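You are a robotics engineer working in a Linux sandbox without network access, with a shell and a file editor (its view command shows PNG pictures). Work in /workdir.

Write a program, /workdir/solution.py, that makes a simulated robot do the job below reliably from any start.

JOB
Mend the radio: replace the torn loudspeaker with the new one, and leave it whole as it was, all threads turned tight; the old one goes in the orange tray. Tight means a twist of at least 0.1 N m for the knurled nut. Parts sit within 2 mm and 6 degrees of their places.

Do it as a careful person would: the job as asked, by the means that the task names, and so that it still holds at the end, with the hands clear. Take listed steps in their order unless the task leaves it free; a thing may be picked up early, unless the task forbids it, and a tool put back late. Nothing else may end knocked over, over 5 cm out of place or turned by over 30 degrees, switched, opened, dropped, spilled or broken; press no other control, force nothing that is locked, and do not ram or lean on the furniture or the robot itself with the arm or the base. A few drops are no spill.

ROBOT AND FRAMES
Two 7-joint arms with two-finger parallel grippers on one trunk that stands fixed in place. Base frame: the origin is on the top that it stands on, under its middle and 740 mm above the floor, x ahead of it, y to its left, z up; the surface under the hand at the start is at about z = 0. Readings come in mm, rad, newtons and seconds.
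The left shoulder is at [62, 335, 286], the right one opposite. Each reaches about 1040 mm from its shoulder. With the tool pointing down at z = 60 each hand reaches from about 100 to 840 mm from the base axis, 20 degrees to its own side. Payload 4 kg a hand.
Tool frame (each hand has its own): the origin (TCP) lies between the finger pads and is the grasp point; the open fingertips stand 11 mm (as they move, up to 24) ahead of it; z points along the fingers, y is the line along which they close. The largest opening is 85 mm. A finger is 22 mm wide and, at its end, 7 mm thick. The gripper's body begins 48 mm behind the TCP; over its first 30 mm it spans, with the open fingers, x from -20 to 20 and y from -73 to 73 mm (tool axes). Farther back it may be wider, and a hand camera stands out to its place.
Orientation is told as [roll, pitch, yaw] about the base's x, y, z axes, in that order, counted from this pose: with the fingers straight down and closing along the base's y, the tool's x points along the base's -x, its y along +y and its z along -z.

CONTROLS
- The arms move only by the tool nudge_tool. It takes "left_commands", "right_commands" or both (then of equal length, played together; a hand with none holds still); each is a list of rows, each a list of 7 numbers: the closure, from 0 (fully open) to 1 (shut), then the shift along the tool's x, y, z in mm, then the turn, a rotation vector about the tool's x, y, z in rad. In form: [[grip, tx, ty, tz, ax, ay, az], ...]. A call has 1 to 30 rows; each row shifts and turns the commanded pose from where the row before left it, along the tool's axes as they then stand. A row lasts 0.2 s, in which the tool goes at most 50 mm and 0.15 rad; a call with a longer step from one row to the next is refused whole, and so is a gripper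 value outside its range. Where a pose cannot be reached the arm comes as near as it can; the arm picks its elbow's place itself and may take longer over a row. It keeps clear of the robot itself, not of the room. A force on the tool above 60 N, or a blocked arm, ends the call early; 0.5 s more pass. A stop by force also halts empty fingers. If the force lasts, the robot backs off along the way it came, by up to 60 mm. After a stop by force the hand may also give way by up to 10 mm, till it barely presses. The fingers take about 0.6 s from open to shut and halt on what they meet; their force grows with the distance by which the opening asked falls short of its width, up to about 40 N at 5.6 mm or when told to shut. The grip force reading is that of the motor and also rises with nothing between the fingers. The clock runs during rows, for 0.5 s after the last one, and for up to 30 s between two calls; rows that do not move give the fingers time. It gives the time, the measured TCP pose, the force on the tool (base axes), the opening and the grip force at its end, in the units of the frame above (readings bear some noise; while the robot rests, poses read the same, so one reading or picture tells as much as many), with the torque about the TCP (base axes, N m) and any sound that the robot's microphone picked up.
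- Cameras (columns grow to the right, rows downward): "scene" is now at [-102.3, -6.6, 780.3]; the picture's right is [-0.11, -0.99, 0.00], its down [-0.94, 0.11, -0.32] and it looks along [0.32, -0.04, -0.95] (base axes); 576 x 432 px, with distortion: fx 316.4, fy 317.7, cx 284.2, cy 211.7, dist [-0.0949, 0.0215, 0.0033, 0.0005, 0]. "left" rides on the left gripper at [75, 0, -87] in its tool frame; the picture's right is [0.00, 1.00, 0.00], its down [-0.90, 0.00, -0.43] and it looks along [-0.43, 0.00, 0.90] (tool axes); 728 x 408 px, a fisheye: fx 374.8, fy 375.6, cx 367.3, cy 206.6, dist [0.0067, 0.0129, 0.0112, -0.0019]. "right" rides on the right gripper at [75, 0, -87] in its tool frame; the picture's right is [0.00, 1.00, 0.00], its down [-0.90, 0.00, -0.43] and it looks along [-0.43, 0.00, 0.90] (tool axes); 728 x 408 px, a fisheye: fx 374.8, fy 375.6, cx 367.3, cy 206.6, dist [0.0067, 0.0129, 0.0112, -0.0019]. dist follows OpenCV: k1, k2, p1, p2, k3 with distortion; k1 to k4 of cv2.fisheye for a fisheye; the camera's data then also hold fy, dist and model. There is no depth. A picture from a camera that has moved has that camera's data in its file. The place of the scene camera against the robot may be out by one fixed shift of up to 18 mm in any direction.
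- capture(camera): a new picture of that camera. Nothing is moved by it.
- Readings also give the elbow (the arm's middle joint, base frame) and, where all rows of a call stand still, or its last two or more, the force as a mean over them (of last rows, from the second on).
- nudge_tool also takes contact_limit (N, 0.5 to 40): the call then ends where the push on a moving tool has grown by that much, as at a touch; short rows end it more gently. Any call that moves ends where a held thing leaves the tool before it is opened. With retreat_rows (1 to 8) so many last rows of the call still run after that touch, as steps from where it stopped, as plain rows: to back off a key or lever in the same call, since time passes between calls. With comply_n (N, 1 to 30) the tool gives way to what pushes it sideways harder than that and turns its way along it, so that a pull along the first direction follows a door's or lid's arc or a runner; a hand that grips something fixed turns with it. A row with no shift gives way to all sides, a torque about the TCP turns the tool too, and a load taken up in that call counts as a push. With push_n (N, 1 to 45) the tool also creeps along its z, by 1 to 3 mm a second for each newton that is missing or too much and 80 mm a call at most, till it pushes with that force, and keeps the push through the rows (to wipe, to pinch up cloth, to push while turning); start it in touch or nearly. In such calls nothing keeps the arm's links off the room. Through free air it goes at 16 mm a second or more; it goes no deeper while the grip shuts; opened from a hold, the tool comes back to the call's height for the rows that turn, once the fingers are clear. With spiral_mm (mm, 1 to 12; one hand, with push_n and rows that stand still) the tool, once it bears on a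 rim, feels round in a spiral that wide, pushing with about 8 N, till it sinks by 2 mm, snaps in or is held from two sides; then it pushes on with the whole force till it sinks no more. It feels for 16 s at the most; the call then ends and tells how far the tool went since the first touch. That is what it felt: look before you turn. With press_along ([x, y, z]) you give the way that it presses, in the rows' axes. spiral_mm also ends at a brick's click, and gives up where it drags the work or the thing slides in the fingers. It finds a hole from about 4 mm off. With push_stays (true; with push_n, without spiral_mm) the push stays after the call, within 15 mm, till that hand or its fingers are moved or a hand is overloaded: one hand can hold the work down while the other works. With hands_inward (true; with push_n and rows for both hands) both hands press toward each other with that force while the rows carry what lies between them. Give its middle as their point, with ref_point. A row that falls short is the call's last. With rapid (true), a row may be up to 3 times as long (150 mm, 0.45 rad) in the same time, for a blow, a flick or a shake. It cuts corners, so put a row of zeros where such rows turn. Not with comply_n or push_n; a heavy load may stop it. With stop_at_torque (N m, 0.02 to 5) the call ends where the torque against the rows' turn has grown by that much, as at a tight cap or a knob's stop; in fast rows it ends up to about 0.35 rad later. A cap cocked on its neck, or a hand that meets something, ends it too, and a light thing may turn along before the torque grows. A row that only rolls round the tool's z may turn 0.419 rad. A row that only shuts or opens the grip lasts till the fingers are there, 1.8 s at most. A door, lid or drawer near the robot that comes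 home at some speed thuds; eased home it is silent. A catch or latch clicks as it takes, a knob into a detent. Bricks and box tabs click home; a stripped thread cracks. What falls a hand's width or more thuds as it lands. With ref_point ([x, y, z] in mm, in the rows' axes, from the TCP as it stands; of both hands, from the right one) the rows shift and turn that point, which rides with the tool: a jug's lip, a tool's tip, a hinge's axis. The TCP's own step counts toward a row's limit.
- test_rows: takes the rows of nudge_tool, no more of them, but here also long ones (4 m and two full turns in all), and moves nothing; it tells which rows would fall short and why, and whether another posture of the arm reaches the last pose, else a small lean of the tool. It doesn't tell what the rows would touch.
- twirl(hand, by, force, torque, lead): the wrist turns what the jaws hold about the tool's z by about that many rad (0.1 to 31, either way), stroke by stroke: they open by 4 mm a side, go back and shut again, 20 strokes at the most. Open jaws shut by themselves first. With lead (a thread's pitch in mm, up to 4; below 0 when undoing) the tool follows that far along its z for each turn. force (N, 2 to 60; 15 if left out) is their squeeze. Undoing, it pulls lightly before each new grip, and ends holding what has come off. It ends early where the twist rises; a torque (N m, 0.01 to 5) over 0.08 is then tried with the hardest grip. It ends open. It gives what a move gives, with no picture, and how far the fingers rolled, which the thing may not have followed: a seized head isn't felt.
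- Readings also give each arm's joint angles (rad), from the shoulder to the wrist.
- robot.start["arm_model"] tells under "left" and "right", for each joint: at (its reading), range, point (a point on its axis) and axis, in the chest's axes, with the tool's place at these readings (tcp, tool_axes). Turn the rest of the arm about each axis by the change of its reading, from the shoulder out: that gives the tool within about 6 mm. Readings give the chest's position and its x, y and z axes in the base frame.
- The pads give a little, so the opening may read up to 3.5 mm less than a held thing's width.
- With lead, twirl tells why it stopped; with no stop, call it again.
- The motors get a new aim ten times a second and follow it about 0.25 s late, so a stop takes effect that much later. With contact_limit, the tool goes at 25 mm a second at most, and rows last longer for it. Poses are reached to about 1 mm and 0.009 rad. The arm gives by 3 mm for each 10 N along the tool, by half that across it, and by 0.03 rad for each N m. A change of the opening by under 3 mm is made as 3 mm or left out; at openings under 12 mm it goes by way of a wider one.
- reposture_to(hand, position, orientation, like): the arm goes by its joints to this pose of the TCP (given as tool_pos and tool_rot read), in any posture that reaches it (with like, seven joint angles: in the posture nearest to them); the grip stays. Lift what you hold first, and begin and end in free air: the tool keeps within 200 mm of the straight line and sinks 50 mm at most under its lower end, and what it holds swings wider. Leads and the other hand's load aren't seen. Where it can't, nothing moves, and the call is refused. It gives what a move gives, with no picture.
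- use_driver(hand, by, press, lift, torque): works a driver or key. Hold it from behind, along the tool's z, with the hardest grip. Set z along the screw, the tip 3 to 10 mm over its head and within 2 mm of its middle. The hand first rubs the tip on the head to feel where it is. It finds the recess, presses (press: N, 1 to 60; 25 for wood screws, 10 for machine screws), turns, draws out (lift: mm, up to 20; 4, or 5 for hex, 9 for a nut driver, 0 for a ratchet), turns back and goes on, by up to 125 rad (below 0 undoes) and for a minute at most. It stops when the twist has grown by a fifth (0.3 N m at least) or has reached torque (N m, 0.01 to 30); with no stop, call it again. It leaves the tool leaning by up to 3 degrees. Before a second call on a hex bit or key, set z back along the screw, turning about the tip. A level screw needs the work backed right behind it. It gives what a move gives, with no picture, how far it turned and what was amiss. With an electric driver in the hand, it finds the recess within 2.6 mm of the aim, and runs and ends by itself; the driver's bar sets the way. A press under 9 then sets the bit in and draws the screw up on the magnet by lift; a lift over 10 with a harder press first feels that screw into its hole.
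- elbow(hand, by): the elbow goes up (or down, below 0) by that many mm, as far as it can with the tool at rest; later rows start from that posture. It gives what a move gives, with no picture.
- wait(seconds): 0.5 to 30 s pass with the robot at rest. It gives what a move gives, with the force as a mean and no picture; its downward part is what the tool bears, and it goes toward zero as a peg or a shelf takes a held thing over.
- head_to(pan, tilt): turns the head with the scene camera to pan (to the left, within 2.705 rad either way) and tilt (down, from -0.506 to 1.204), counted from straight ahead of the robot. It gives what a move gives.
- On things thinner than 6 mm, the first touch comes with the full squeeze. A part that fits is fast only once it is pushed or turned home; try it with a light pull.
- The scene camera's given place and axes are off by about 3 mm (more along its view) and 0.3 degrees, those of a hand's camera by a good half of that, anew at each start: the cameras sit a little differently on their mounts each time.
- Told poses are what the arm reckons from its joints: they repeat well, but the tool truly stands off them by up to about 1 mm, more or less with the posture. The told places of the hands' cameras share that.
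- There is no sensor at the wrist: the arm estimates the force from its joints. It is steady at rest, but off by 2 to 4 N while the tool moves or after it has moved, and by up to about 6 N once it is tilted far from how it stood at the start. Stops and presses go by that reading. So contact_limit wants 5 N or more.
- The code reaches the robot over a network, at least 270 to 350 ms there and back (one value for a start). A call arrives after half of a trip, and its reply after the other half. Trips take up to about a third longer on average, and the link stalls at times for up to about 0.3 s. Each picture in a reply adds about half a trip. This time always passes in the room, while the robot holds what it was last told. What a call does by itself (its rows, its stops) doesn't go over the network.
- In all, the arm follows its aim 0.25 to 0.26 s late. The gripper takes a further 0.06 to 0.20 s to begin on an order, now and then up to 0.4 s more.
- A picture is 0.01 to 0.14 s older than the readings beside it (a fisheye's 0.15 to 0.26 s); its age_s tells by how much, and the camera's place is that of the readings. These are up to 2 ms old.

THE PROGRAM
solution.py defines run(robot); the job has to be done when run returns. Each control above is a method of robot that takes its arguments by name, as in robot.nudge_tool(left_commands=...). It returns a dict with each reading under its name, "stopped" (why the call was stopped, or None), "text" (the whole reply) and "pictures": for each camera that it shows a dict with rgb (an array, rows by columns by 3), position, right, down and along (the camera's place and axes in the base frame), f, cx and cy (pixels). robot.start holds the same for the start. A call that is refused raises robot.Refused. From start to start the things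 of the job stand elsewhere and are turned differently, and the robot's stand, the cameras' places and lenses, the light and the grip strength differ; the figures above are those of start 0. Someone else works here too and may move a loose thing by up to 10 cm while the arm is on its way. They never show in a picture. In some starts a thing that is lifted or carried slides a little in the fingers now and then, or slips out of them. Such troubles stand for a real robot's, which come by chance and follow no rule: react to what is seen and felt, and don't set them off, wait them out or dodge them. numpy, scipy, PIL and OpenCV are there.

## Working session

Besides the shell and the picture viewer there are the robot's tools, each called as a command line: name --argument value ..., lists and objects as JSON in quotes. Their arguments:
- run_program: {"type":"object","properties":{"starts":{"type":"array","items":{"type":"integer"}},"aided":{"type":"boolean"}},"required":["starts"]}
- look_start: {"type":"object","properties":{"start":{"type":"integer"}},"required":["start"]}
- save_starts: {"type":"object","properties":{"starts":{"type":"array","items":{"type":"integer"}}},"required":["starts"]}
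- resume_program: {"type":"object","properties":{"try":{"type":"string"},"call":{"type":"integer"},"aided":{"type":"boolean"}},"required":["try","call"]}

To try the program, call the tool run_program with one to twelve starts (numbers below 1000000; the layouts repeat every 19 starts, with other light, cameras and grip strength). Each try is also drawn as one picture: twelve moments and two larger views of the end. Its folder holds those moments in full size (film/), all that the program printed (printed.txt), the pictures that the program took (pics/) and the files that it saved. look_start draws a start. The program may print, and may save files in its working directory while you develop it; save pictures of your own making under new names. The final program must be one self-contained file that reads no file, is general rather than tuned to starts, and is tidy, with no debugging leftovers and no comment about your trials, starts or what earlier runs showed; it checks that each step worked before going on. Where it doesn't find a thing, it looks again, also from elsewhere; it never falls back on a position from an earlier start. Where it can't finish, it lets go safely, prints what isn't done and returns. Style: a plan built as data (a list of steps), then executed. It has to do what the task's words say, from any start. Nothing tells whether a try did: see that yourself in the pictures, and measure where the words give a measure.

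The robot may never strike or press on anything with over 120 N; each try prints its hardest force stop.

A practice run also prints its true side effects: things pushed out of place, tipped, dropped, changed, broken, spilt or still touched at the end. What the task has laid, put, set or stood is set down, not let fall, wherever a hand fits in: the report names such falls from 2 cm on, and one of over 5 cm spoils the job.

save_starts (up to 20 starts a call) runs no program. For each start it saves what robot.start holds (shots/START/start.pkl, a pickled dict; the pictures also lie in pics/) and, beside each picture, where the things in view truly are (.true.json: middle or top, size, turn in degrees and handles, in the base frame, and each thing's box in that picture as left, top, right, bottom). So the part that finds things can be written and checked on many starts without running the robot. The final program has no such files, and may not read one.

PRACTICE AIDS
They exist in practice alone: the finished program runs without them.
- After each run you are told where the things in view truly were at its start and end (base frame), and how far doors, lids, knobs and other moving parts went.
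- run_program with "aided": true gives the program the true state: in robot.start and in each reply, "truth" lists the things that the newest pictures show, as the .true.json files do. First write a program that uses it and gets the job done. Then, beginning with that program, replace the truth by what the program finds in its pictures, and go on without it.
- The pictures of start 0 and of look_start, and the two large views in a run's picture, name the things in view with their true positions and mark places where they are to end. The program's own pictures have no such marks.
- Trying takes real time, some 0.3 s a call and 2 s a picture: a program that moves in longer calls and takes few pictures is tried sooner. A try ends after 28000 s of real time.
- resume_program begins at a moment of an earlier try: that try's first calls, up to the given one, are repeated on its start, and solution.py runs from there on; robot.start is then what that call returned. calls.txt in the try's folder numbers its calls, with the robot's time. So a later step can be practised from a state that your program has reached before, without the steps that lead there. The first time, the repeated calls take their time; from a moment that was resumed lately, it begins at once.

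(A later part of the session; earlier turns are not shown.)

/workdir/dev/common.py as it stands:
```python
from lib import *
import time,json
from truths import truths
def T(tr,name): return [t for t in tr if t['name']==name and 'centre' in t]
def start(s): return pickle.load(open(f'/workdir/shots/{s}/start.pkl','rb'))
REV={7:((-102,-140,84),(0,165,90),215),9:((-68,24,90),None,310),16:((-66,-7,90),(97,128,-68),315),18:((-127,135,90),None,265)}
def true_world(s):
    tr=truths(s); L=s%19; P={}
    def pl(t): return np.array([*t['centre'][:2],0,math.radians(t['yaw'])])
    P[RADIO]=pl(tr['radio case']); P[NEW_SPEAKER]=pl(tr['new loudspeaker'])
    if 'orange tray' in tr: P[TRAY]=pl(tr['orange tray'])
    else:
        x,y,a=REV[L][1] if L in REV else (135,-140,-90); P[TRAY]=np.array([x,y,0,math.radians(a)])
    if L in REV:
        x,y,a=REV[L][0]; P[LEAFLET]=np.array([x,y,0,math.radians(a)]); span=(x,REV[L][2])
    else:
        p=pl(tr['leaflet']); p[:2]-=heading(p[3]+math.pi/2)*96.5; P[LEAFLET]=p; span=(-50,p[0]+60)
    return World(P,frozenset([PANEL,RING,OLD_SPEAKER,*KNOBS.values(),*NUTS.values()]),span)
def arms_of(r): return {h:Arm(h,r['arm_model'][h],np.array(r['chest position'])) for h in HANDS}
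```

```bash
cd /workdir && cat src/h_job.py | sed -n 520,800p
```

```text
            self.stop_holding(OTHER[hand])
            self.stow(hand, seat)

    def take_out(self, part):
        """Lay a large part aside, clearing the spot that is booked for it if there is no other."""
        if part in self.world.fitted:
            if part in self.world.places and not self.planner.carry_aside(self.world, holds_for(part)):
                spot = solids_of(part, self.world.places[part])
                for thing, place in self.world.unbooked().places.items():
                    if thing.seat and gap_to_boxes(np.array([[[*place[:3], thing.length / 2]]]), spot)[0] < 18:
                        self.put_aside(thing)
            self.put_aside(part)

    def tray_floor(self):
        return self.world.places[TRAY] + (0, 0, TRAY_FLOOR, 0)

    def discard(self, speaker):
        if self.world.discarded():
            return
        hand = self.fetch_for(self.world.shape(speaker), self.tray_floor)
        for _ in range(3):
            self.bring_over(hand, self.tray_floor())
            if self.look(hand, TRAY) < NEARLY:
                return self.set_down(hand, self.tray_floor())
        raise Trouble("the tray does not stay in one place")

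    def check_hold(self, hand, view):
        """Measure how the thing sits in the hand."""
        hold, pose = self.rig.holds[hand], self.rig.pose(hand)
        thing, meant = hold.thing, hold.place(pose)
        sighting = view.best_match(thing, thing.outline, meant, 6.0, 0.05)
        if sighting.score < FAINT or apart(thing, meant, sighting.place) > (5 if thing.period else 3.5):
            raise Trouble(f"the {thing.name} has shifted in the fingers")
        self.rig.holds[hand] = hold.seen(sighting.place, pose)

    def put_in(self, part):
        if part in self.world.fitted:
            return
        if part is RING and RING not in self.world.places:
            self.put_in(BARE_RING)
            return self.put_in(GRILLE)
        rig = self.rig

        def seat():
            return self.world.landing(part)

        hands = HANDS
        if part is PANEL:
            carry = self.planner.carry_to(self.world, holds_for(part), seat())
            if carry:
                self.alone(carry[1].hand, carry[1].high, part.width + part.gape)
                self.look(carry[1].hand, RADIO)
                hands = [carry[1].hand]
        hand = self.fetch_for(part, seat, hands)
        for _ in range(3):
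            site = self.bring_over(hand, seat())
            view = rig.view(hand)
            self.check_hold(hand, view)
            if part is not PANEL and self.look(hand, RADIO, view) > NEARLY:
                continue
            if self.insert(hand, seat()):
                rig.let_go(hand)
                self.world = self.world.fitting(part)
                rig.rise(hand, site.high[2])
                return
            rig.rise(hand, site.high[2])
        raise Trouble(f"the {part.name} does not go into its seat")

    def insert(self, hand, seat):
        """Lower the held part into its seat; tells whether it went home."""
        rig, hold = self.rig, self.rig.holds[hand]
        part, start = hold.thing, rig.pose(hand)
        low = hold.pose(seat, start[3] + (wrap(seat[3] + hold.turn - start[3]) if part.keyed else 0))
        depth = part.entry - seat[2] + 3
        rig.move(hand, [at_height(low, start[2])])
        if rig.descend(hand, raised(low, depth)) is not None:
            return False
        touch = rig.descend(hand, low, 6.5, depth)
        if touch is None or touch > part.proud:
            return False
        if part in KNOBS.values():
            for force in (20.0, 30.0):
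                rig.push(hand, force, 6)
                if rig.heard("snap"):
                    return True
            return False
        return True

    def slips(self, hand, nut, angle):
        """One stroke in which the fingers' width tells whether they ride over the corners of a tight nut."""
        rig, widths, ajar = self.rig, [], closure(NUT_OPENING)
        for rows in ([[1, 0, 0, 0, 0, 0, 0], *roll(1, angle - 0.6)], *[roll(1, 0.2)] * 3):
            rig.send(hand, rows)
            widths.append(rig.width(hand))
        rig.send(hand, [[ajar, 0, 0, 0, 0, 0, 0], *roll(ajar, -angle)])
        if min(widths) < nut.width - 3:
            raise Trouble(f"the fingers have lost the {nut.name}")
        return max(widths) - min(widths) > 1.0

    def tighten(self, nut):
        rig = self.rig
        hand, yaw, sweep = self.man(nut, 1.0)
        z = rig.pose(hand)[2]
        self.go_round(hand, nut, yaw, PANEL_TOP)
        self.turns[nut] = min(self.turns[nut], NUT_TURNS)
        self.wind(hand, nut, sweep, NUT_TURNS - 2, press=0.8)
        self.wind(hand, nut, sweep, 0.0)
        slipped = 0
        for _ in range(16):
            slipped = slipped + 1 if self.slips(hand, nut, math.pi / 2) else 0
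            if slipped == 2:
                break
        top = Hold.meant(nut).pose(self.world.seat(nut), yaw) + (0, 0, nut.height - nut.bite, 0, 0, 0)
        rig.rise(hand, top[2] + 9)
        rig.jaws(hand, 12.0)
        touch = rig.descend(hand, top, 4.0, 9.0)
        down = touch is not None and touch < 2
        rig.rise(hand, z)
        self.stop_holding(OTHER[hand])
        if slipped < 2 or not down:
            self.turns[nut] = 0.0 if down else 3.0
            raise Trouble(f"the {nut.name} is not tight on the panel")

    def restore_radio(self):
        """Put the radio back where it stood, or as near to that as it can be set down."""
        self.bench = None
        here = self.world.places[RADIO]
        if self.home is not None and apart(RADIO, here, self.home) > 15:
            away = (here - self.home) * (1, 1, 0, 0) / max(math.dist(here[:2], self.home[:2]), 30.0)
            places = [self.home + away * short for short in (0, 10, 20, 30)]
            self.move_radio(next((place for place in places
                                  if self.planner.carry_to(self.world, holds_for(RADIO), place)), self.home))

    def finish(self):
        for hand in HANDS:
            self.retire(hand)

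    def recover(self, trouble):
        """Come out of a mishap to a known state: hands empty and at rest, and all things found."""
        for thing in trouble.things if isinstance(trouble, Slipped) else ():
            self.world = self.world.setting(thing, trouble.place * (1, 1, 0, 1))
            self.lost.add(thing)
        self.let_go_safely()
        for _ in range(7):
            self.find_lost()
            if not self.world.strays():
                break
            stray = self.world.strays()[0]
            if stray.kind is OLD_SPEAKER and self.planner.carry_to(self.world, holds_for(stray), self.tray_floor()):
                self.discard(OLD_SPEAKER)
            else:
                self.put_aside(stray)
        else:
            raise Trouble("the fallen parts cannot be set right")
        if self.bench is not None and apart(RADIO, self.bench, self.world.places[RADIO]) > 20:
            self.make_room()

    def let_go_safely(self):
        for hand in HANDS:
            self.back_out(hand)
        for hand in sorted(HANDS, key=lambda hand: bool(self.rig.holds[hand])):
            if self.rig.holds[hand]:
                self.stow(hand, self.rig.pose(hand))
            self.retire(hand)


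# ---------------------------------------------------------------- the plan

PLAN = [
    ("move the arms out of the way", Mender.clear_arms),
    ("find the radio, the tray and the new loudspeaker", Mender.find_things),
    ("set the radio where both hands can work on it", Mender.make_room),
    *[(f"true up the {hand} hand's camera", Mender.calibrate, hand) for hand in HANDS],
    ("bring the new loudspeaker within reach", Mender.ready_speaker),
    *[(f"pull off the {knob.name}", Mender.pull_off, knob) for knob in KNOBS.values()],
    *[(f"unscrew the {nut.name}", Mender.unscrew, nut) for nut in NUTS.values()],
    ("lift off the front panel", Mender.take_out, PANEL),
    ("lift out the clamp ring with the grille", Mender.take_out, RING),
    ("lay the torn loudspeaker in the tray", Mender.discard, OLD_SPEAKER),
    ("seat the new loudspeaker", Mender.put_in, NEW_SPEAKER),
    ("put back the clamp ring with the grille", Mender.put_in, RING),
    ("put back the front panel", Mender.put_in, PANEL),
    *[step for nut in NUTS.values() for step in ((f"set the {nut.name} on its shaft", Mender.put_in, nut),
                                                 (f"turn the {nut.name} tight", Mender.tighten, nut))],
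    *[(f"press on the {knob.name}", Mender.put_in, knob) for knob in KNOBS.values()],
    ("put the radio back in its place", Mender.restore_radio),
    ("take the hands clear", Mender.finish),
]
ATTEMPTS = 7


def carry_out(mender, robot, words, action, *things):
    trouble = None
    for _ in range(ATTEMPTS):
        try:
            if trouble or mender.lost:
                mender.recover(trouble)
            action(mender, *things)
            return True
        except (Trouble, robot.Refused) as error:
            print(f"While trying to {words}: {error}.")
            trouble = error
    return False


def run(robot):
    mender = Mender(robot)
    for number, step in enumerate(PLAN):
        if not carry_out(mender, robot, *step):
            carry_out(mender, robot, "let go safely", Mender.let_go_safely)
            print("Not done: " + "; ".join(words for words, *_ in PLAN[number:]) + ".")
            return
    print("The radio is mended, and the torn loudspeaker is in the tray.")
```

```bash
cd /workdir && cat src/e_world.py; ls dev; cat dev/mk.sh; cat runs/038_start102/calls.txt | cut -c1-200
```

```text
# ---------------------------------------------------------------- where the things are

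FINGER_WIDTH = 22.0
CHANCE = np.random.default_rng(0)   # varies the choices that may have to be made again


def solids_of(thing, place):
    solids = [box(place, place[3], thing.length, thing.width, place[2], place[2] + thing.height, thing.corner)]
    if thing is RADIO:
        solids += [drum(place[:2] + heading(place[3]) * end * SHAFT, 12, 0, KNOB_TOP) for end in SHAFTS]
    return solids


def spheres_of(thing):
    """Spheres round the thing's sides, in its own frame."""
    radius = min(thing.height / 2, thing.width / 2.9)
    a, b = thing.length / 2 - radius, thing.width / 2 - radius
    ring = [(a, b, radius), (-a, b, radius), (-a, -b, radius), (a, -b, radius)]
    centres = np.vstack([rod(ring[i - 1], ring[i], 1.6 * radius)[1:, :3] for i in range(4)])
    knobs = [(end * SHAFT, 0, KNOB_TOP - 6, 6) for end in SHAFTS if thing is RADIO]
    return np.vstack([np.c_[centres, np.full(len(centres), radius)], *knobs])


def in_frame_of(place, points):
    return (np.asarray(points)[..., :3] - place[:3]) @ turn_z(place[3])


def gap_to_leaflet(spheres, place):
    """The leaflet is a wedge: its place is the middle of its foot, and it leans back toward its own y."""
    along, back, up = np.moveaxis(in_frame_of(place, spheres), -1, 0)
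    ahead = (up * LEAFLET_LEAN - back * LEAFLET.height) / math.hypot(LEAFLET_LEAN, LEAFLET.height)
    across = np.max([ahead, -back, back - LEAFLET.width, up - LEAFLET.height], 0)
    beside = np.abs(along) - LEAFLET.length / 2
    gap = np.hypot(np.maximum(across, 0), np.maximum(beside, 0)) + np.minimum(np.maximum(across, beside), 0)
    return (gap - spheres[..., 3]).min(1)


def apart(thing, a, b):
    """How far the thing's farthest point is from one of two places to the other."""
    return math.dist(a[:2], b[:2]) + (abs(wrap(a[3] - b[3])) * thing.length / 2 if thing.period else 0)


@dataclass(frozen=True)
class World:
    """What is known of the things."""
    places: dict         # of those that stand loose, and spots booked for those that are fitted
    fitted: frozenset    # the parts that sit in the radio
    span: tuple = ()     # from which x to which the table reaches

    def seat(self, part):
        radio = self.places[RADIO]
        return np.array([*(radio[:2] + heading(radio[3]) * part.end * SHAFT), part.seat, radio[3]])

    def landing(self, part):
        """Where the part comes to rest when it is put in; a nut gets as far as its thread."""
        seat = self.seat(part)
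        return np.r_[seat[:2], THREAD_TOP, seat[3]] if part in NUTS.values() else seat

    def place(self, thing):
        return self.seat(thing) if thing in self.fitted else self.places[thing]

    def shape(self, part):
        """The part as it lies."""
        return next((thing for thing in self.places if thing.kind is part), part)

    def lifting(self, thing):
        places = {other: place for other, place in self.places.items() if other.kind is not thing.kind}
        return replace(self, places=places, fitted=self.fitted - {thing.kind})

    def setting(self, thing, place):
        return self.lifting(thing).booking(thing, np.array(place, float))

    def finding(self, part, attitude, last_yaw):
        """The world with the part as it is seen to lie: in one of its ways to rest, or propped up askew."""
        way = attitude.frame[:, 2 if part.form else 0]
        xy, yaw = attitude.waist[:2], math.atan2(way[1], way[0])
        yaw = last_yaw + wrap(yaw - last_yaw, part.period or 2 * math.pi)
        shape = min(rests_of(part), key=lambda shape: abs(shape.tip - tip_of(attitude.frame)))
        landing = self.landing(part)
        floor = landing[2] if shape is part and math.dist(xy, landing[:2]) < 4 else self.floor(xy)
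        error = max(abs(shape.tip - tip_of(attitude.frame)) * part.length / 2,
                    abs(attitude.waist[2] - shape.waist - floor))
        prop = gap_to_boxes(np.array([[[*attitude.waist, part.length / 2]]]), self.lifting(part).solids() + STAND)
        if error > 4 and prop[0] < 4:
            shape = tilted(part, turn_z(-yaw) @ attitude.frame)
            floor = max(attitude.waist[2] - shape.waist, 0.0)
        return self.setting(shape, (*xy, floor, yaw if shape.period else last_yaw))

    def booking(self, part, place):
        return replace(self, places={**self.places, part: place})

    def unbooked(self):
        return replace(self, places={thing: place for thing, place in self.places.items() if thing not in self.fitted})

    def fitting(self, part):
        return replace(self.lifting(part), fitted=self.fitted | {part})

    def bearer(self, place):
        """The radio or the tray, if the place is in or on it."""
        for thing in (RADIO, TRAY):
            if thing in self.places and place[2] > 1:
                along, across, _ = np.abs(in_frame_of(self.places[thing], place))
                if along < thing.length / 2 and across < thing.width / 2:
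                    return thing
        return None

    def floor(self, xy):
        """The height of what a thing would stand on at that point."""
        radio = PANEL_TOP if PANEL in self.fitted else CASE_TOP
        return {RADIO: radio, TRAY: TRAY_FLOOR, None: 0.0}[self.bearer(np.r_[xy[:2], TRAY_FLOOR])]

    def shafts(self):
        return [drum(self.seat(nut), 12 if nut in self.fitted else 4.5, 0, KNOB_TOP) for nut in NUTS.values()]

    def discarded(self):
        place = self.unbooked().places.get(self.shape(OLD_SPEAKER))
        return place is not None and bool(np.all(np.abs(in_frame_of(self.places[TRAY], place)) < (43, 33, 10)))

    def strays(self):
        """The parts that lie tipped over, or loose on the radio or in the tray, the uppermost first."""
        strays = [thing for thing, place in self.unbooked().places.items() if (thing.askew or self.bearer(place))
                  and not (thing.kind is OLD_SPEAKER and self.discarded())]
        return sorted(strays, key=lambda thing: -self.places[thing][2] - thing.waist)

    def solids(self, without=()):
        if LEAFLET not in self.places:
            return [box((0, 0), 0, 2000, 2000, 0, LEAFLET.height + 20)]
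        return [solid for thing, place in self.places.items() if thing not in (LEAFLET, *without)
                for solid in solids_of(thing, place)]

    def relief(self, thing):
        """What stands round the thing, in detail and a little lower, for fingers that feel their way down."""
        radio, tray = self.places[RADIO], self.places[TRAY]
        solids = [box(radio, radio[3], RADIO.length, RADIO.width, 0, self.floor(radio), RADIO.corner), *self.shafts(),
                  *self.solids((thing, RADIO, TRAY))]
        for turn, out, length in ((0, TRAY.length / 2, TRAY.width), (math.pi / 2, TRAY.width / 2, TRAY.length)):
            solids += [box(tray[:2] + side * (out - 1.5) * heading(tray[3] + turn), tray[3] + turn, 3, length, 0,
                           TRAY.height) for side in (-1, 1)]
        return [(x, y, z - 6, *rest) for x, y, z, *rest in solids]

    def lookalikes(self, part):
        """Corners of the other turned parts, which might be taken for this one."""
        others = [*self.unbooked().places, *(other for other in self.fitted if other.length == part.length)]
        return [corners(solids_of(other, self.place(other))[0]) for other in others
                if other.form and other.kind is not part]

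    def hulls(self, without=()):
        """Corners of the loose things, which may hide others."""
        hulls = [corners(solid) for thing, place in self.unbooked().places.items()
                 if thing not in (LEAFLET, *without) for solid in solids_of(thing, place)]
        if LEAFLET in self.places and LEAFLET not in without:
            hulls.append(placed(LEAFLET.outline, self.places[LEAFLET])[:, :3][::4])
        return hulls

    def outline(self, thing):
        """The edges that the thing shows; those of the radio depend on what sits in it."""
        if thing is not RADIO:
            return np.vstack([TRAY.outline, TRAY_RIM]) if thing is TRAY else thing.outline
        if PANEL not in self.fitted:
            return RADIO.outline if self.fitted & set(SPEAKERS) else np.vstack([RADIO.outline, SOCKET])
        tops = [KNOBS[end] if KNOBS[end] in self.fitted else nut for end, nut in NUTS.items() if nut in self.fitted]
        return np.vstack([placed(part.outline, (part.end * SHAFT, 0, part.seat, 0)) for part in (PANEL, *tops)])


@dataclass(frozen=True, eq=False)
class Hold:
    """How a thing sits in a hand that is tilted about the line along which its fingers close."""
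    thing: Thing
    offset: np.ndarray   # of the thing's place from the TCP, in axes that turn with the tool's yaw
    turn: float = 0.0    # the tool's yaw less the thing's
    tilt: float = 0.0
    swing: float = 0.0   # by how much the tilt is changed once the thing is lifted, to right it

    @staticmethod
    def meant(thing, tilt=0.0, shift=0.0, turn=0.0):
        """The hold with that tilt, and with the thing's middle that far along the pads."""
        depth = tip_depth(thing.width)
        bite = max(thing.bite, min(thing.bite, 2.0) + FINGER_WIDTH / 2 * abs(math.sin(tilt)))
        shift += math.copysign(6.0, tilt) * (bite > thing.bite)
        offset = np.array([shift - depth * math.sin(tilt), 0, -bite - depth * math.cos(tilt)])
        return Hold(thing, offset, turn, tilt)

    @staticmethod
    def by_waist(thing, tilt, turn, shift, past, swing):
        """The hold on a thing that lies askew, with the fingertips that far past its waist."""
        depth = tip_depth(thing.width) - past
        offset = np.array([shift - depth * math.sin(tilt), 0, -depth * math.cos(tilt) - thing.waist])
        return Hold(thing, offset, turn, tilt, swing)

    def righted(self):
        """The hold as it is after its swing."""
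        if not self.swing:
            return self
        after = tilted(self.thing.kind, leant(math.degrees(self.thing.tip - abs(self.swing))))
        offset = Rotation.from_rotvec([0, self.swing, 0]).apply(self.offset + (0, 0, self.thing.waist))
        return Hold(after, offset - (0, 0, after.waist), self.turn, self.tilt + self.swing)

    def seen(self, place, pose):
        """The hold as it is when the thing stands at that place with the tool at that pose."""
        return replace(self, offset=in_frame_of(pose, place), turn=pose[3] - place[3])

    def place(self, pose):
        return np.array([*(pose[:3] + turn_z(pose[3]) @ self.offset), pose[3] - self.turn])

    def pose(self, place, yaw):
        x, y, z = place[:3] - turn_z(yaw) @ self.offset
        return pose_of((x, y), z, yaw, self.tilt * heading(yaw))

    def spheres(self):
        """The thing's spheres in the tool's frame."""
        spheres = spheres_of(self.thing)
        centres = spheres[:, :3] @ turn_z(-self.turn if self.thing.period else 0).T + self.offset
        return np.c_[centres @ axes_of(pose_of((0, 0), 0, 0, (self.tilt, 0))), spheres[:, 3]]

    def empty(self):
        return hand_spheres(self.thing.width + self.thing.gape)

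    def body(self):
        return np.vstack([self.empty(), self.spheres()])


def rough_holds(thing):
    """The ways to hold a thing that lies askew, the best first, and in a slightly other order each time.

    Those are best that swing a turned part so far that it falls toward upright when it is let go."""
    swing = 1.25 if thing.tip > 2.6 else 0.87 if thing.tip > 1.2 else 0.6
    swing *= bool(thing.form and thing.tip > 0.6 and thing.kind is not OLD_SPEAKER)
    turns = [(turn, 0.0) for turn in np.arange(0, max(thing.period, 0.1), math.pi / 6 if thing.form else math.pi)]
    turns += [(0.0, -swing), (math.pi, swing)] * bool(swing)
    shifts = (0, 25, -25, 50, -50, 75, -75) if thing.kind is PANEL else (0, 6, -6)
    lower_edge = 0.0 if thing.form else thing.width / 2 * abs(thing.frame[2, 1])
    pasts = [lower_edge + 7, lower_edge + 3] + [thing.waist - thing.height + 7] * (thing.tip > 2.5)
    options = []
    for tilt, (turn, by), shift, past in itertools.product((0.0, 0.25, -0.25, 0.5, -0.5), turns, shifts, pasts):
        deepest = (thing.waist - 0.3 - FINGER_WIDTH / 2 * abs(math.sin(tilt))) / math.cos(tilt)
        if deepest > min(past, 0) and -0.8 < tilt + by < 1.05:
            doubt = (abs(tilt) + 2 * abs(tilt + by) + abs(math.sin(turn)) * math.sin(thing.tip) - 10 * abs(by)
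                     + abs(shift / max(shifts)) / 2 - past / 6 + CHANCE.uniform(0, 0.5))
            options.append((doubt, Hold.by_waist(thing, tilt, turn, shift, min(past, deepest), by)))
    return [hold for _, hold in sorted(options, key=first)]


def holds_for(thing):
    """The ways to hold the thing, the plainest first."""
    if thing.askew:
        return rough_holds(thing)
    tilts = np.arange(-3, 4) * 0.15 if thing in (RADIO, PANEL) else np.arange(-5, 6) * 0.15
    shifts = (0, 20, -20, 40, -40, 60, -60, 75, -75) if thing in (RADIO, PANEL) else (0,)
    styles = sorted(itertools.product(tilts, shifts), key=lambda style: 100 * abs(style[0]) + abs(style[1]))
    return [Hold.meant(thing, *style) for style in styles]
b1.py
b2.py
ba.py
base.py
best.py
cam.py
common.py
crop.py
d1.py
d2.py
d3.py
d4.py
d5.py
d6.py
d7.py
d8.py
d9.py
drops.py
e1.py
e10.py
e11.py
e12.py
e13.py
e14.py
e15.py
e16.py
e2.py
e20.py
e21.py
e22.py
e23.py
e24.py
e25.py
e26.py
e27.py
e28.py
e3.py
e4.py
e5.py
e6.py
e7.py
e8.py
e9.py
ed.py
el.py
er.py
ev.py
fake.py
ff.py
ffv.py
fp.py
hs.py
kin0.py
l1.py
lg.py
lib.py
mk.sh
mont.py
mv.py
ov.py
p1.py
p2.py
pr.py
rc.py
rc2.py
rect.py
rt.py
rt2.py
sh.py
slide.py
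t1.py
t2.py
t3.py
t4.py
t5.py
t6.py
touch.py
truths.py
v1.py
v2.py
v3.py
v4.py
wrap.py
x1.py
z1.py
#!/bin/bash
# usage: mk.sh [RESUME python expr] [STOP] [extra file]
cd /workdir; cat src/*.py dev/wrap.py $3 | sed "s|^RESUME = None|RESUME = ${1:-None}|; s|^STOP = None|STOP = ${2:-None}|" > solution.py; python3 -m py_compile solution.py
1 1.3 s nudge_tool
2 2.9 s nudge_tool
3 6.2 s nudge_tool
4 10.6 s reposture_to
5 12.0 s nudge_tool
6 19.5 s reposture_to
7 21.0 s head_to
8 21.3 s capture
9 27.0 s nudge_tool
10 27.3 s capture
11 36.1 s nudge_tool
12 42.3 s reposture_to
```

```bash
cd /workdir/dev && cat lib.py; echo ------; cat fake.py; echo ------; cat rt.py; echo -----; cat wrap.py; nproc
```

```text
import glob,sys,pickle,os
import numpy as np
np.set_printoptions(precision=2, suppress=True, linewidth=170)
SRC=''.join(open(f).read() for f in sorted(glob.glob('/workdir/src/*.py')))
open('/tmp/sol_all.py','w').write(SRC)
exec(compile(SRC,'/tmp/sol_all.py','exec'))
------
"""A crude stand-in for the robot, to try the planning on many layouts."""
from common import *
import lib
class Refused(Exception): pass
class Fake:
    Refused=Refused
    def __init__(s,seed,W):
        s.start=dict(start(seed)); s.arms=arms_of(s.start); s.W=W; s.t=0; s.r=dict(s.start); s.r['text']=''; s.calls=0; s.pics=0; s.m=None; s.worst={}
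        s.p={h:np.array(s.r[h+'_tool_pos'],float) for h in HANDS}; s.A={h:Rotation.from_euler('xyz',s.r[h+'_tool_rot']).as_matrix()@DOWN for h in HANDS}
        s.tight=0
    def read(s,h,q):
        s.r=dict(s.r); s.r[h+'_tool_pos']=s.p[h].tolist(); s.r[h+'_tool_rot']=Rotation.from_matrix(s.A[h]@DOWN).as_euler('xyz').tolist(); s.r[h+'_joint angles']=list(q); s.r['time']=s.t; s.r['stopped']=None; s.r['text']=''
    def gripped(s,h):
        m=s.m
        if m.rig.holds[h]: return m.rig.holds[h].thing
        if RADIO not in m.world.places: return None
        tip=s.p[h]+s.A[h][:,2]*22; best=None
        for t in [*m.world.unbooked().places,*m.world.fitted]:
            if t in (LEAFLET,TRAY) or (t in m.world.fitted and ((t is RING and PANEL in m.world.fitted) or (t in (OLD_SPEAKER,NEW_SPEAKER) and RING in m.world.fitted))): continue
            pl=m.world.place(t); d=math.dist(pl[:2],tip[:2]); dz=abs(tip[2]-pl[2]-t.bite-(3 if t.end else 0))
            if d<(80 if t.length>100 else 8) and dz<6.5 and (best is None or dz<best[0]): best=(dz,t)
    def nudge_tool(s,left_commands=None,right_commands=None,contact_limit=None,push_n=None):
        h='left' if left_commands else 'right'; rows=left_commands or right_commands; assert 1<=len(rows)<=30
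        q=np.array(s.r[h+'_joint angles']); s.calls+=1; s.t+=0.9; stopped=None; m=s.m; w=s.r[h+'_grip_width']
        for g,*v in rows:
            v=np.array(v); roll=not np.any(v[:5]); assert np.linalg.norm(v[:3])<=50 and np.linalg.norm(v[3:])<=(0.419 if roll else 0.15),v
            s.p[h]=s.p[h]+s.A[h]@v[:3]; s.A[h]=s.A[h]@Rotation.from_rotvec(v[3:]).as_matrix(); s.t+=0.2 if np.any(v) or len(rows)>1 and g<1 else 0.5
            pose=pose_from(s.p[h],s.A[h]); f=s.arms[h].follow(q,[pose,pose],-9); assert f,'unreachable'
            q=f[0][-1]; s.worst['room']=min(s.worst.get('room',9),s.arms[h].room(q).min())
            t=s.gripped(h) if g==1 else None; w=t.width if t else 85*(1-g)
            if t and t in NUTS.values() and m.turns[t]<=0 and len(rows)==1 and np.any(v): s.tight+=1; w+=(s.tight%2)*1.4-0.7
            if contact_limit and v[2]>0.3:
                hold=m.rig.holds[h]; z=None
                if hold:
                    pl=hold.place(pose); pl1=pl+(0,0,9,0); b=m.world.bearer(pl1) ; z=pl[2]-(0 if b is None else 4 if b is TRAY else 42 if hold.thing in NUTS.values() else hold.thing.seat)
                else:
                    sp=carried(finger_spheres(w),pose[None])[0]; low=(sp[:,2]-sp[:,3]).min(); z=low-(36 if w<1 else 44 if w<13 else 0)
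                if z<0: s.p[h][2]-=z; stopped='touch'; break
        s.read(h,q); s.r[h+'_grip_width']=w; s.r['stopped']=stopped
        if push_n and push_n>15: s.r['text']='heard: snap'
        return s.r
    def reposture_to(s,hand,position,orientation,like):
        s.p[hand]=np.array(position); s.A[hand]=Rotation.from_euler('xyz',orientation).as_matrix()@DOWN; s.t+=2; s.read(hand,like); s.worst['rep']=s.worst.get('rep',0)+1; return s.r
    def elbow(s,hand,by):
        q=np.array(s.r[hand+'_joint angles']); pose=pose_from(s.p[hand],s.A[hand]); s.t+=2; s.worst['elb']=s.worst.get('elb',0)+1
        for _ in range(60):
            q2=q.copy(); q2[2]*=0.9; f=s.arms[hand].follow(q2,[pose,pose],0.02)
            if not f: break
            q=f[0][-1]
        s.read(hand,q); return s.r
    def head_to(s,pan,tilt): return s.r
def fake_run(seed,W,verbose=False):
    R=Fake(seed,W); rng=np.random.default_rng(seed)
    class V:
        def fit(s,o,place,turns=True,give=0): return Sighting(np.array(place,float),1,1)
        def best_match(s,t,o,place,reach,twist): return Sighting(np.array(place,float),1,1)
        def hiding(s,*a,**k): return s
    class M(Mender):
        def sight(s,view,thing,place): return place+np.r_[rng.normal(0,0.3,2),0,rng.normal(0,0.003)*bool(thing.period)]
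        def suspect(s,part,place,thorough): return replace(Attitude.of(part,place),score=1)
        def survey(s,things):
            for h in HANDS: s.retire(h)
            if RADIO not in s.world.places: s.world=W
    m=M(R); R.m=m
    def view(c): R.pics+=1; R.t+=0.5; return V()
    m.rig.view=view; t0=time.process_time(); notes=[]
    for words,action,*things in PLAN:
        t1=time.process_time(); ts=R.t
        ok=carry_out(m,R,words,action,*things)
        if verbose: print(f'   {words}: sim {R.t-ts:.0f} cpu {time.process_time()-t1:.1f}',[m.world.places[t][:2].round() for t in things if t in m.world.places])
        if not ok: break
    return f'{"ok " if ok else "FAIL "+words} sim {R.t:.0f} calls {R.calls} pics {R.pics} cpu {time.process_time()-t0:.0f} {({k:round(float(v),2) for k,v in R.worst.items()})}'
if __name__=='__main__':
    for s in map(int,[a for a in sys.argv[1:] if a!='-v']): print(s,fake_run(s,true_world(s),'-v' in sys.argv),flush=True)
------
"""planner-only righting test on saved states"""
from common import *
import glob
THINGS = {t.name: t for t in (*KNOBS.values(), *NUTS.values(), PANEL, RING, BARE_RING, GRILLE, OLD_SPEAKER, NEW_SPEAKER, RADIO, TRAY, LEAFLET)}
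def load(run,step):
    st=pickle.load(open(f'/workdir/runs/{run}/state{step:02d}.pkl','rb'))
    W=World({THINGS[n]:p for n,p in st['places'].items()},frozenset(THINGS[n] for n in st['fitted']),st['span'])
    return W,Planner({h:Arm(h,st['arm_model'][h],np.array(st['chest'])) for h in HANDS})
if __name__=='__main__':
  rng=np.random.default_rng(int(sys.argv[1])); runs=sorted(os.path.basename(os.path.dirname(f)) for f in glob.glob('/workdir/runs/02[89]*/state21.pkl'))
  for k in range(int(sys.argv[2])):
    run=rng.choice(runs); step,part=[(7,KNOBS[1]),(9,NUTS[1]),(13,NEW_SPEAKER),(16,NUTS[-1]),(20,KNOBS[-1])][rng.integers(5)]
    W,P=load(run,step); W=W.lifting(part); rests=rests_of(part); shape=rests[rng.integers(1,len(rests))]
    while True:
        xy=W.places[RADIO][:2]+rng.normal(0,70,2); s=np.array([[[*xy,8,part.length/2]]])
        if gap_to_boxes(s,W.solids()+STAND)[0]>0 and gap_to_leaflet(s,W.places[LEAFLET])[0]>0 and W.span[0]+10<xy[0]<W.span[1]-10: break
    W=W.setting(shape,(*xy,0,rng.uniform(-3,3))); log=[]; t0=time.time()
    for _ in range(6):
        t=W.shape(part)
        if t is part: break
        c=P.carry_aside(W,holds_for(t))
        if not c and not t.askew:
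            log.append('x'); t=tilted(part,t.frame); W=W.setting(t,W.place(W.shape(part))); c=P.carry_aside(W,holds_for(t))
        if not c: log.append('STUCK'); break
        pick,drop=c; pl=drop.hold.place(drop.low); nx=min(rests_of(part),key=lambda r:abs(r.tip-drop.hold.thing.tip+0.1*(r.tip==0)*0-0.0)-(0.35 if r.tip==0 else 0)); W=W.setting(nx,pl); log.append(f'{pick.hold.tilt:.1f}>{drop.hold.tilt:.1f} {math.degrees(nx.tip):.0f}@{pl[0]:.0f},{pl[1]:.0f}')
    print(run,step,part.name,f'{math.degrees(shape.tip):.0f}@',xy.round(),log,'OK' if W.shape(part) is part else 'FAIL',f'{time.time()-t0:.0f}s',flush=True)
-----


# ================================================================ dev wrapper
import pickle, time, os, traceback
RESUME = None
STOP = None
THINGS = {t.name: t for t in (*KNOBS.values(), *NUTS.values(), PANEL, RING, BARE_RING, GRILLE, OLD_SPEAKER, NEW_SPEAKER, RADIO, TRAY, LEAFLET)}
LOG = open("log.txt", "a", buffering=1)
def f1(v): return "[" + " ".join("%.1f" % x if i < 3 else "%.2f" % x for i, x in enumerate(v)) + "]"
class Spy:
    def __init__(s, robot):
        s.r, s.n, s.Refused, s.start, s.truth, s.pic = robot, 0, robot.Refused, robot.start, [], -1
    def __getattr__(s, name):
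        f = getattr(s.r, name)
        def call(**kw):
            s.n += 1
            r = f(**kw)
            if name == "capture":
                s.pic = s.n; s.truth = [t for t in r.get("truth", []) if "centre" in t]
                p = dict(r["pictures"][kw["camera"]]); p["rgb"] = cv2.imencode(".png", p["rgb"])[1]
                pickle.dump({"pic": p, "truth": s.truth}, open("v%03d.pkl" % s.n, "wb"))
                print(f"{s.n} capture {kw['camera']} " + " | ".join(f"{t['name'].split()[-1]} {t['centre'][0]:.0f},{t['centre'][1]:.0f} z{t['foot_top_z'][0]:.0f} y{t['yaw']:.0f}" + (f" TILT{t['tilt']:.0f}" if t['tilt'] > 1.5 else "") for t in s.truth if t["name"] != "leaflet"), file=LOG)
                return r
            h = kw.get("hand") or ("right" if "right_commands" in kw else "left")
            rows = kw.get(h + "_commands", [])
            ex = [l[:150] for l in r["text"].split("\n") if l and not l.startswith(("left_", "right_", "time", "chest", "head", "pictures", "left joints", "right joints"))]
            opt = {k: v for k, v in kw.items() if k in ("contact_limit", "push_n", "spiral_mm", "stop_at_torque", "comply_n")}
            print(f"{s.n} t{r['time']:.0f} {name[:5]} {h[0]} {len(rows)}r {opt or ''} {f1(r[h+'_tool_pos']+r[h+'_tool_rot'])} F{f1(r[h+'_wrist_force'])} Mz{r[h+'_moment'][2]:.2f} w{r[h+'_grip_width']} q{np.round(r[h+'_joint angles'],1)} {ex or ''}", file=LOG)
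            return r
        return call
SPY = None
_best = View.best_match
def best_match(view, thing, outline, place, reach, twist):
    r = _best(view, thing, outline, place, reach, twist)
    print(f"    see {thing.name} r{reach:.0f} guess {f1(place)} -> {f1(r.place)} ({math.degrees(r.place[3]):.1f}) score {r.score:.2f} seen {r.seen:.2f}", file=LOG)
    pickle.dump((SPY.pic, thing.name, outline if not thing.upright else ("frame", thing.frame), place, reach, twist, view.origin, cv2.imencode(".png", view.clear)[1], r.place, r.score, r.seen), open("matches.pkl", "ab"))
    return r
View.best_match = best_match
def fa(a): return f"{f1(a.waist)} tip {math.degrees(tip_of(a.frame)):.0f} yaw {math.degrees(math.atan2(a.frame[1,0],a.frame[0,0])):.0f} score {a.score:.2f}"
_attitudes = attitudes
def attitudes(views, shapes, places, reach, twist):
    t0 = time.time(); found = sorted(_attitudes(views, shapes, places, reach, twist), key=score, reverse=True)
    print(f"    attitudes {shapes[0].name} x{len(shapes)} at {f1(places[0])} {time.time()-t0:.0f}s: " + " | ".join(map(fa, found[:3])), file=LOG)
    return found
_suspect = Worker.suspect
def suspect(m, part, place, thorough):
    a = _suspect(m, part, place, thorough); print(f"    suspect {part.name}: {a and fa(a)}", file=LOG); return a
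Worker.suspect = suspect
_finding = World.finding
def finding(w, part, a, yaw):
    w = _finding(w, part, a, yaw); t = w.shape(part); print(f"found {part.name} {fa(a)} as tip {math.degrees(t.tip):.0f} askew {t.askew} at {f1(w.places[t])}"); return w
World.finding = finding
_grasp = Worker.grasp
def grasp(m, hand, hold, yaw, place):
    if hold.thing.upright: print(f"    grasp {hold.thing.name} {hand} tilt {hold.tilt:.2f} turn {hold.turn:.2f} offset {f1(hold.offset)} waist {hold.thing.waist:.1f}", file=LOG)
    return _grasp(m, hand, hold, yaw, place)
Worker.grasp = grasp
def freeze(m):
    return dict(places={t.name: p for t, p in m.world.places.items()}, fitted=[t.name for t in m.world.fitted], span=m.world.span, home=m.home, bench=m.bench,
                turns={t.name: v for t, v in m.turns.items()}, shifts=m.rig.shifts, openings=m.rig.openings, arm_model=MODEL, chest=CHEST)
def run(robot):
    global SPY, MODEL, CHEST
    SPY = spy = Spy(robot); first = 0
    if RESUME:
        first = RESUME[1]; st = pickle.load(open(f"/workdir/runs/{RESUME[0]}/state{first:02d}.pkl", "rb"))
        spy.start = {**st["reading"], **robot.start, "arm_model": st["arm_model"], "chest position": st["chest"]}; spy.n = st["n"]
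    MODEL, CHEST = spy.start["arm_model"], spy.start["chest position"]
    m = Mender(spy)
    if RESUME:
        m.world = World({THINGS[n]: p for n, p in st["places"].items()}, frozenset(THINGS[n] for n in st["fitted"]), st["span"])
        m.bench = st.get('bench', m.world.places.get(RADIO))
        m.home, m.turns, m.rig.shifts, m.rig.openings = st["home"], {THINGS[n]: v for n, v in st["turns"].items()}, st["shifts"], st["openings"]
    if RESUME and len(RESUME) > 2:
        spy.n = RESUME[4]; t = THINGS[RESUME[2]]; m.world = m.world.setting(t, (*RESUME[3][:2], 0, RESUME[3][2])); m.lost.add(t)
        m.rig.openings = {h: 0.0 if m.rig.width(h) < 3 else m.rig.width(h) for h in HANDS}
    for number, step in enumerate(PLAN):
        if number < first: continue
        if STOP is not None and number >= STOP: return
        reading = {k: v for k, v in m.rig.reading.items() if k not in ("pictures",)}
        pickle.dump({**freeze(m), "n": spy.n, "reading": reading}, open(f"state{number:02d}.pkl", "wb"))
        print(f"== {number} {step[0]} (after call {spy.n}, t {m.rig.reading['time']:.0f})", file=LOG)
        try:
            ok = carry_out(m, spy, *step)
        except Exception:
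            print(traceback.format_exc()[-900:]); return
        if step[1] is Mender.calibrate: print("    shifts", {k: f1(v) for k, v in m.rig.shifts.items()}, f1(m.world.places[RADIO]), file=LOG)
        if not ok:
            print("FAILED at", number, step[0], "call", spy.n); return
    print("all done, t", m.rig.reading["time"], "calls", spy.n)
import builtins
def print(*a, **k):
    builtins.print(*a, **k)
    if "file" not in k: builtins.print("!!", *a, file=LOG)
2
```

```bash
cd /workdir && cat src/g_rig.py; cat src/b_body.py
```

```text
# ---------------------------------------------------------------- the robot

class Slipped(Trouble):
    """Things have left the hand that held them."""

    def __init__(self, things, place):
        super().__init__(f"the {things[0].name} slipped out of the fingers")
        self.things, self.place = things, place


def closure(opening):
    return float(np.clip(1 - opening / 85.0, 0, 1))


class Rig:
    """The robot with its latest readings, what its hands hold, and how its cameras are off their places."""

    def __init__(self, robot):
        self.robot, self.reading = robot, robot.start
        chest = np.array(robot.start["chest position"], float)
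        self.arms = {hand: Arm(hand, robot.start["arm_model"][hand], chest) for hand in HANDS}
        self.openings = {hand: self.width(hand) for hand in HANDS}
        self.holds = dict.fromkeys(HANDS)
        self.shifts = {camera: np.zeros(3) for camera in (*HANDS, "scene")}

    def width(self, hand):
        return self.reading[f"{hand}_grip_width"]

    def lift_force(self, hand):
        return self.reading[f"{hand}_wrist_force"][2]

    def joints(self, hand):
        return np.array(self.reading[f"{hand}_joint angles"], float)

    def heard(self, sound):
        return any(line.startswith("heard") and sound in line for line in self.reading["text"].splitlines())

    def pose(self, hand):
        axes = Rotation.from_euler("xyz", self.reading[f"{hand}_tool_rot"]).as_matrix() @ DOWN
        pose = pose_from(self.reading[f"{hand}_tool_pos"], axes)
        about = self.arms[hand].middle_yaw(pose) - SIDE[hand] * self.joints(hand)[6]
        pose[3] = about + wrap(pose[3] - about)
        return pose

    def stance(self, hand):
        hold = self.holds[hand]
        body = (np.vstack([hand_spheres(self.width(hand)), hold.spheres()]) if hold
                else hand_spheres(self.openings[hand]))
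        return Stance(self.arms[hand], self.pose(hand), self.joints(hand), body)

    def send(self, hand, rows, **options):
        """Play the rows; tells whether they were stopped."""
        for i in range(0, len(rows), 30):
            before = self.pose(hand)
            self.reading = self.robot.nudge_tool(**{f"{hand}_commands": rows[i:i + 30]}, **options)
            self.check_grip(hand, before)
            if self.reading["stopped"]:
                return True
        return False

    def check_grip(self, hand, before):
        """Tell if what the hand held has left it; when the ring goes, the grille may stay between the fingers."""
        hold = self.holds[hand]
        if not hold or self.width(hand) > hold.thing.width - hold.thing.play:
            return
        if hold.thing.kind is RING and self.width(hand) > GRILLE.width:
            self.holds[hand] = replace(hold, thing=GRILLE, offset=hold.offset + (0, 0, GRILLE.seat - RING.seat))
            raise Slipped([BARE_RING], hold.place((before + self.pose(hand)) / 2))
        self.holds[hand] = None
        things = [BARE_RING, GRILLE] if hold.thing.kind is RING else [hold.thing.kind]
        raise Slipped(things, hold.place(self.pose(hand)))

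    def play(self, hand, poses, **options):
        poses = np.vstack([self.pose(hand), poses])
        axes, grip = axes_of(poses), closure(self.openings[hand])
        shifts = np.einsum("nji,nj->ni", axes[:-1], np.diff(poses[:, :3], axis=0))
        turns = Rotation.from_matrix(axes[:-1].transpose(0, 2, 1) @ axes[1:]).as_rotvec()
        return self.send(hand, [[grip, *row] for row in np.c_[shifts, turns].tolist()], **options)

    def move(self, hand, corners, leeway=4.0):
        """Go along straight legs through free air, halting at each corner; a small miss is made up for."""
        for _ in range(3):
            legs = along(self.pose(hand), corners, 25 if self.holds[hand] else 40, 0.14)
            stopped = self.play(hand, np.vstack([part for leg in legs for part in (leg, leg[-1:])][:-1]))
            off, askew = np.linalg.norm((self.pose(hand) - corners[-1]).reshape(2, 3), axis=1)
            if stopped or off > 20 or askew > 0.2:
                break
            if off < leeway and askew < 0.06:
                return
            corners = corners[-1:]
        raise Trouble(f"the {hand} hand did not get where it was sent")

    def rise(self, hand, z):
        """Draw the hand back along its tool to that height."""
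        pose = self.pose(hand)
        self.move(hand, [backed(pose, z - pose[2])], leeway=15.0)

    def descend(self, hand, goal, beyond=0.0, slow=4.0):
        """Line the tool up with the goal and go down along it to there and beyond, the last stretch slowly.

        Gives how far above the goal the hand touched, or None. A touch that comes early is tried again."""
        for _ in range(3):
            start = self.pose(hand)
            above, near = backed(goal, start[2] - goal[2]), backed(goal, min(slow, start[2] - goal[2]))
            poses = [*along(start, [above, near], 4.5, 0.05), between(near, backed(goal, -beyond), 2.0, 0.05)]
            if not self.play(hand, np.vstack(poses), contact_limit=6.0):
                return None
            if not goal[2] + 2.0 < self.pose(hand)[2] < start[2] - 0.7:
                break
        return self.pose(hand)[2] - goal[2]

    def draw_up(self, hand, z, slow):
        """Rise to that height, the first stretch slowly; tells whether nothing held the hand back."""
        start = self.pose(hand)
        near, top = backed(start, min(slow, z - start[2])), backed(start, z - start[2])
        poses = np.vstack([between(start, near, 2.5, 0.05), between(near, top, 5.0, 0.05)])
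        return not self.play(hand, poses, contact_limit=16.0) and self.lift_force(hand) > -11

    def push(self, hand, force, rows=4):
        self.send(hand, [[closure(self.openings[hand]), 0, 0, 0, 0, 0, 0]] * rows, push_n=force)

    def jaws(self, hand, opening):
        self.openings[hand] = opening
        self.send(hand, [[closure(opening), 0, 0, 0, 0, 0, 0]])

    def let_go(self, hand):
        hold, self.holds[hand] = self.holds[hand], None
        width, gape = (hold.thing.width, hold.thing.gape) if hold else (0.0, Thing.gape)
        self.jaws(hand, max(self.width(hand), width) + gape)

    def reposture(self, hand, stance):
        self.reading = self.robot.reposture_to(hand=hand, position=stance.pose[:3].tolist(),
                                               orientation=[0.0, 0.0, float(wrap(stance.pose[3]))],
                                               like=stance.joints.tolist())

    def lift_elbow(self, hand):
        """Bring back up an elbow that has swung out to a side; tells whether it had."""
        swung = abs(self.joints(hand)[2]) > 0.5
        if swung:
            self.reading = self.robot.elbow(hand=hand, by=150)
        return swung

    def turn_head(self, pan):
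        self.reading = self.robot.head_to(pan=pan, tilt=1.204)

    def view(self, camera):
        """A new picture, blind where the robot is in it."""
        shift = self.shifts[camera] if camera == "scene" else axes_of(self.pose(camera)) @ self.shifts[camera]
        view = View(self.robot.capture(camera=camera)["pictures"][camera], shift)
        arms = [replace(self.stance(hand), body=hand_spheres(self.width(hand))).spheres() for hand in HANDS]
        held = [corners(solids_of(hold.thing, hold.place(self.pose(hand)))[0])
                for hand, hold in self.holds.items() if hold and hand != camera]
        return view.hiding(np.vstack([*arms, MAST[:-1]]), [corners(solid) for solid in STAND] + held)


# ---------------------------------------------------------------- clearances
# The robot is a cloud of spheres [x, y, z, radius]; what stands in the room is boxes and drums.

def mirrored(rows):
    return rows + [(x, -y, z, r) for x, y, z, r in rows]


def finger_spheres(width):
    y, tip = width / 2, tip_depth(width)
    rows = [(x, y + 3.8, tip - up, 4.2) for x in (-7.2, 0.0, 7.2) for up in (4.2, 11.0)]
    rows += [(x, y + 6.0, tip - up, 7.5) for x in (-5.0, 5.0) for up in (20.0, 31.0)]
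    rows += [(x, y + out, tip - up, 12.0) for x in (-7.0, 7.0) for out, up in ((12.0, 46.0), (22.0, 56.0))]
    return np.array(mirrored(rows))


def palm_spheres(width):
    knuckle = 45.0 + width / 8
    rows = mirrored([(0, knuckle, -58, 20), (0, knuckle, -78, 20), (0, 24, -66, 22), (0, 20, -92, 26),
                     (54, 29, -156, 24), (20, 20, -158, 26)])
    rows += [(0, 0, -66, 22), (0, 0, -112, 39), (0, 0, -140, 41), (-36, 0, -92, 21),
             (78, 0, -98, 23), (54, 0, -110, 13), (58, 0, -158, 24)]
    rows += [(0, 0, -z, 42) for z in (175, 205, 235, 265, 295)]
    return np.array(rows, float)


def hand_spheres(width):
    return np.vstack([finger_spheres(width), palm_spheres(width)])


def link_spheres(frames):
    """Spheres along the upper arm and the forearm, for joint points of shape (n, 7, 3)."""
    parts = []
    for a, b, count, radius in ((1, 3, 11, 52.0), (3, 5, 9, 48.0)):
        share = np.linspace(0, 1, count)[None, :, None]
        centres = frames[:, a, None] * (1 - share) + frames[:, b, None] * share
        parts.append(np.concatenate([centres, np.full((len(frames), count, 1), radius)], 2))
    return np.concatenate(parts, 1)


def carried(spheres, poses):
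    """Spheres given in the tool's frame, in the base frame at each of the poses."""
    centres = np.einsum("nij,kj->nki", axes_of(poses), spheres[:, :3]) + poses[:, None, :3]
    return np.concatenate([centres, np.broadcast_to(spheres[:, 3:], centres.shape[:2] + (1,))], 2)


def rod(a, b, radius):
    count = math.ceil(math.dist(a, b) / (0.7 * radius)) + 1
    return np.c_[np.linspace(a, b, count), np.full(count, radius)]


def box(xy, yaw, length, width, bottom, top, rounding=0.0):
    """An upright box with rounded upright edges; a drum is a box that is all rounding."""
    return (xy[0], xy[1], (bottom + top) / 2, math.cos(yaw), math.sin(yaw),
            length / 2 - rounding, width / 2 - rounding, (top - bottom) / 2, rounding)


def drum(xy, radius, bottom, top):
    return box(xy, 0.0, 2 * radius, 2 * radius, bottom, top, radius)


def corners(solid):
    x, y, z, cos, sin, *half, rounding = solid
    signs = np.array(list(itertools.product((-1, 1), repeat=3)))
    return (x, y, z) + signs * np.add(half, (rounding, rounding, 0)) @ turn_z(math.atan2(sin, cos)).T


def gap_to_boxes(spheres, boxes):
    """The least gap of each row of spheres (n, k, 4) to the boxes."""
    if not len(boxes) or not spheres.shape[1]:
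        return np.full(len(spheres), np.inf)
    b = np.asarray(boxes, np.float32)
    s = spheres.astype(np.float32)[..., None]
    dx, dy = s[:, :, 0] - b[:, 0], s[:, :, 1] - b[:, 1]
    u = np.abs(dx * b[:, 3] + dy * b[:, 4]) - b[:, 5]
    v = np.abs(dy * b[:, 3] - dx * b[:, 4]) - b[:, 6]
    side = np.hypot(np.maximum(u, 0), np.maximum(v, 0)) + np.minimum(np.maximum(u, v), 0) - b[:, 8]
    up = np.abs(s[:, :, 2] - b[:, 2]) - b[:, 7]
    gap = np.hypot(np.maximum(side, 0), np.maximum(up, 0)) + np.minimum(np.maximum(side, up), 0)
    return (gap - s[:, :, 3]).min((1, 2))


def gap_to_spheres(spheres, others):
    a, b = spheres.astype(np.float32), others.astype(np.float32)
    square = (a[..., :3] ** 2).sum(-1)[..., None] + (b[:, :3] ** 2).sum(-1) - 2 * a[..., :3] @ b[:, :3].T
    return (np.sqrt(np.maximum(square, 0)) - a[..., 3:] - b[:, 3]).min((1, 2))


MAST = np.vstack([rod((0, 0, 110), (-150, 0, 760), 22), [(-130, 0, 800, 75)]])
STAND = [drum((0, 0), 52, 0, 62), box((0, 0), 0, 176, 60, 66, 112, 8), box((-45, 0), 0, 90, 60, 66, 150, 8),
         *[drum((60, 330 * side), radius, z, 286) for side in SIDE.values() for radius, z in ((48, 0), (58, 85))]]
```

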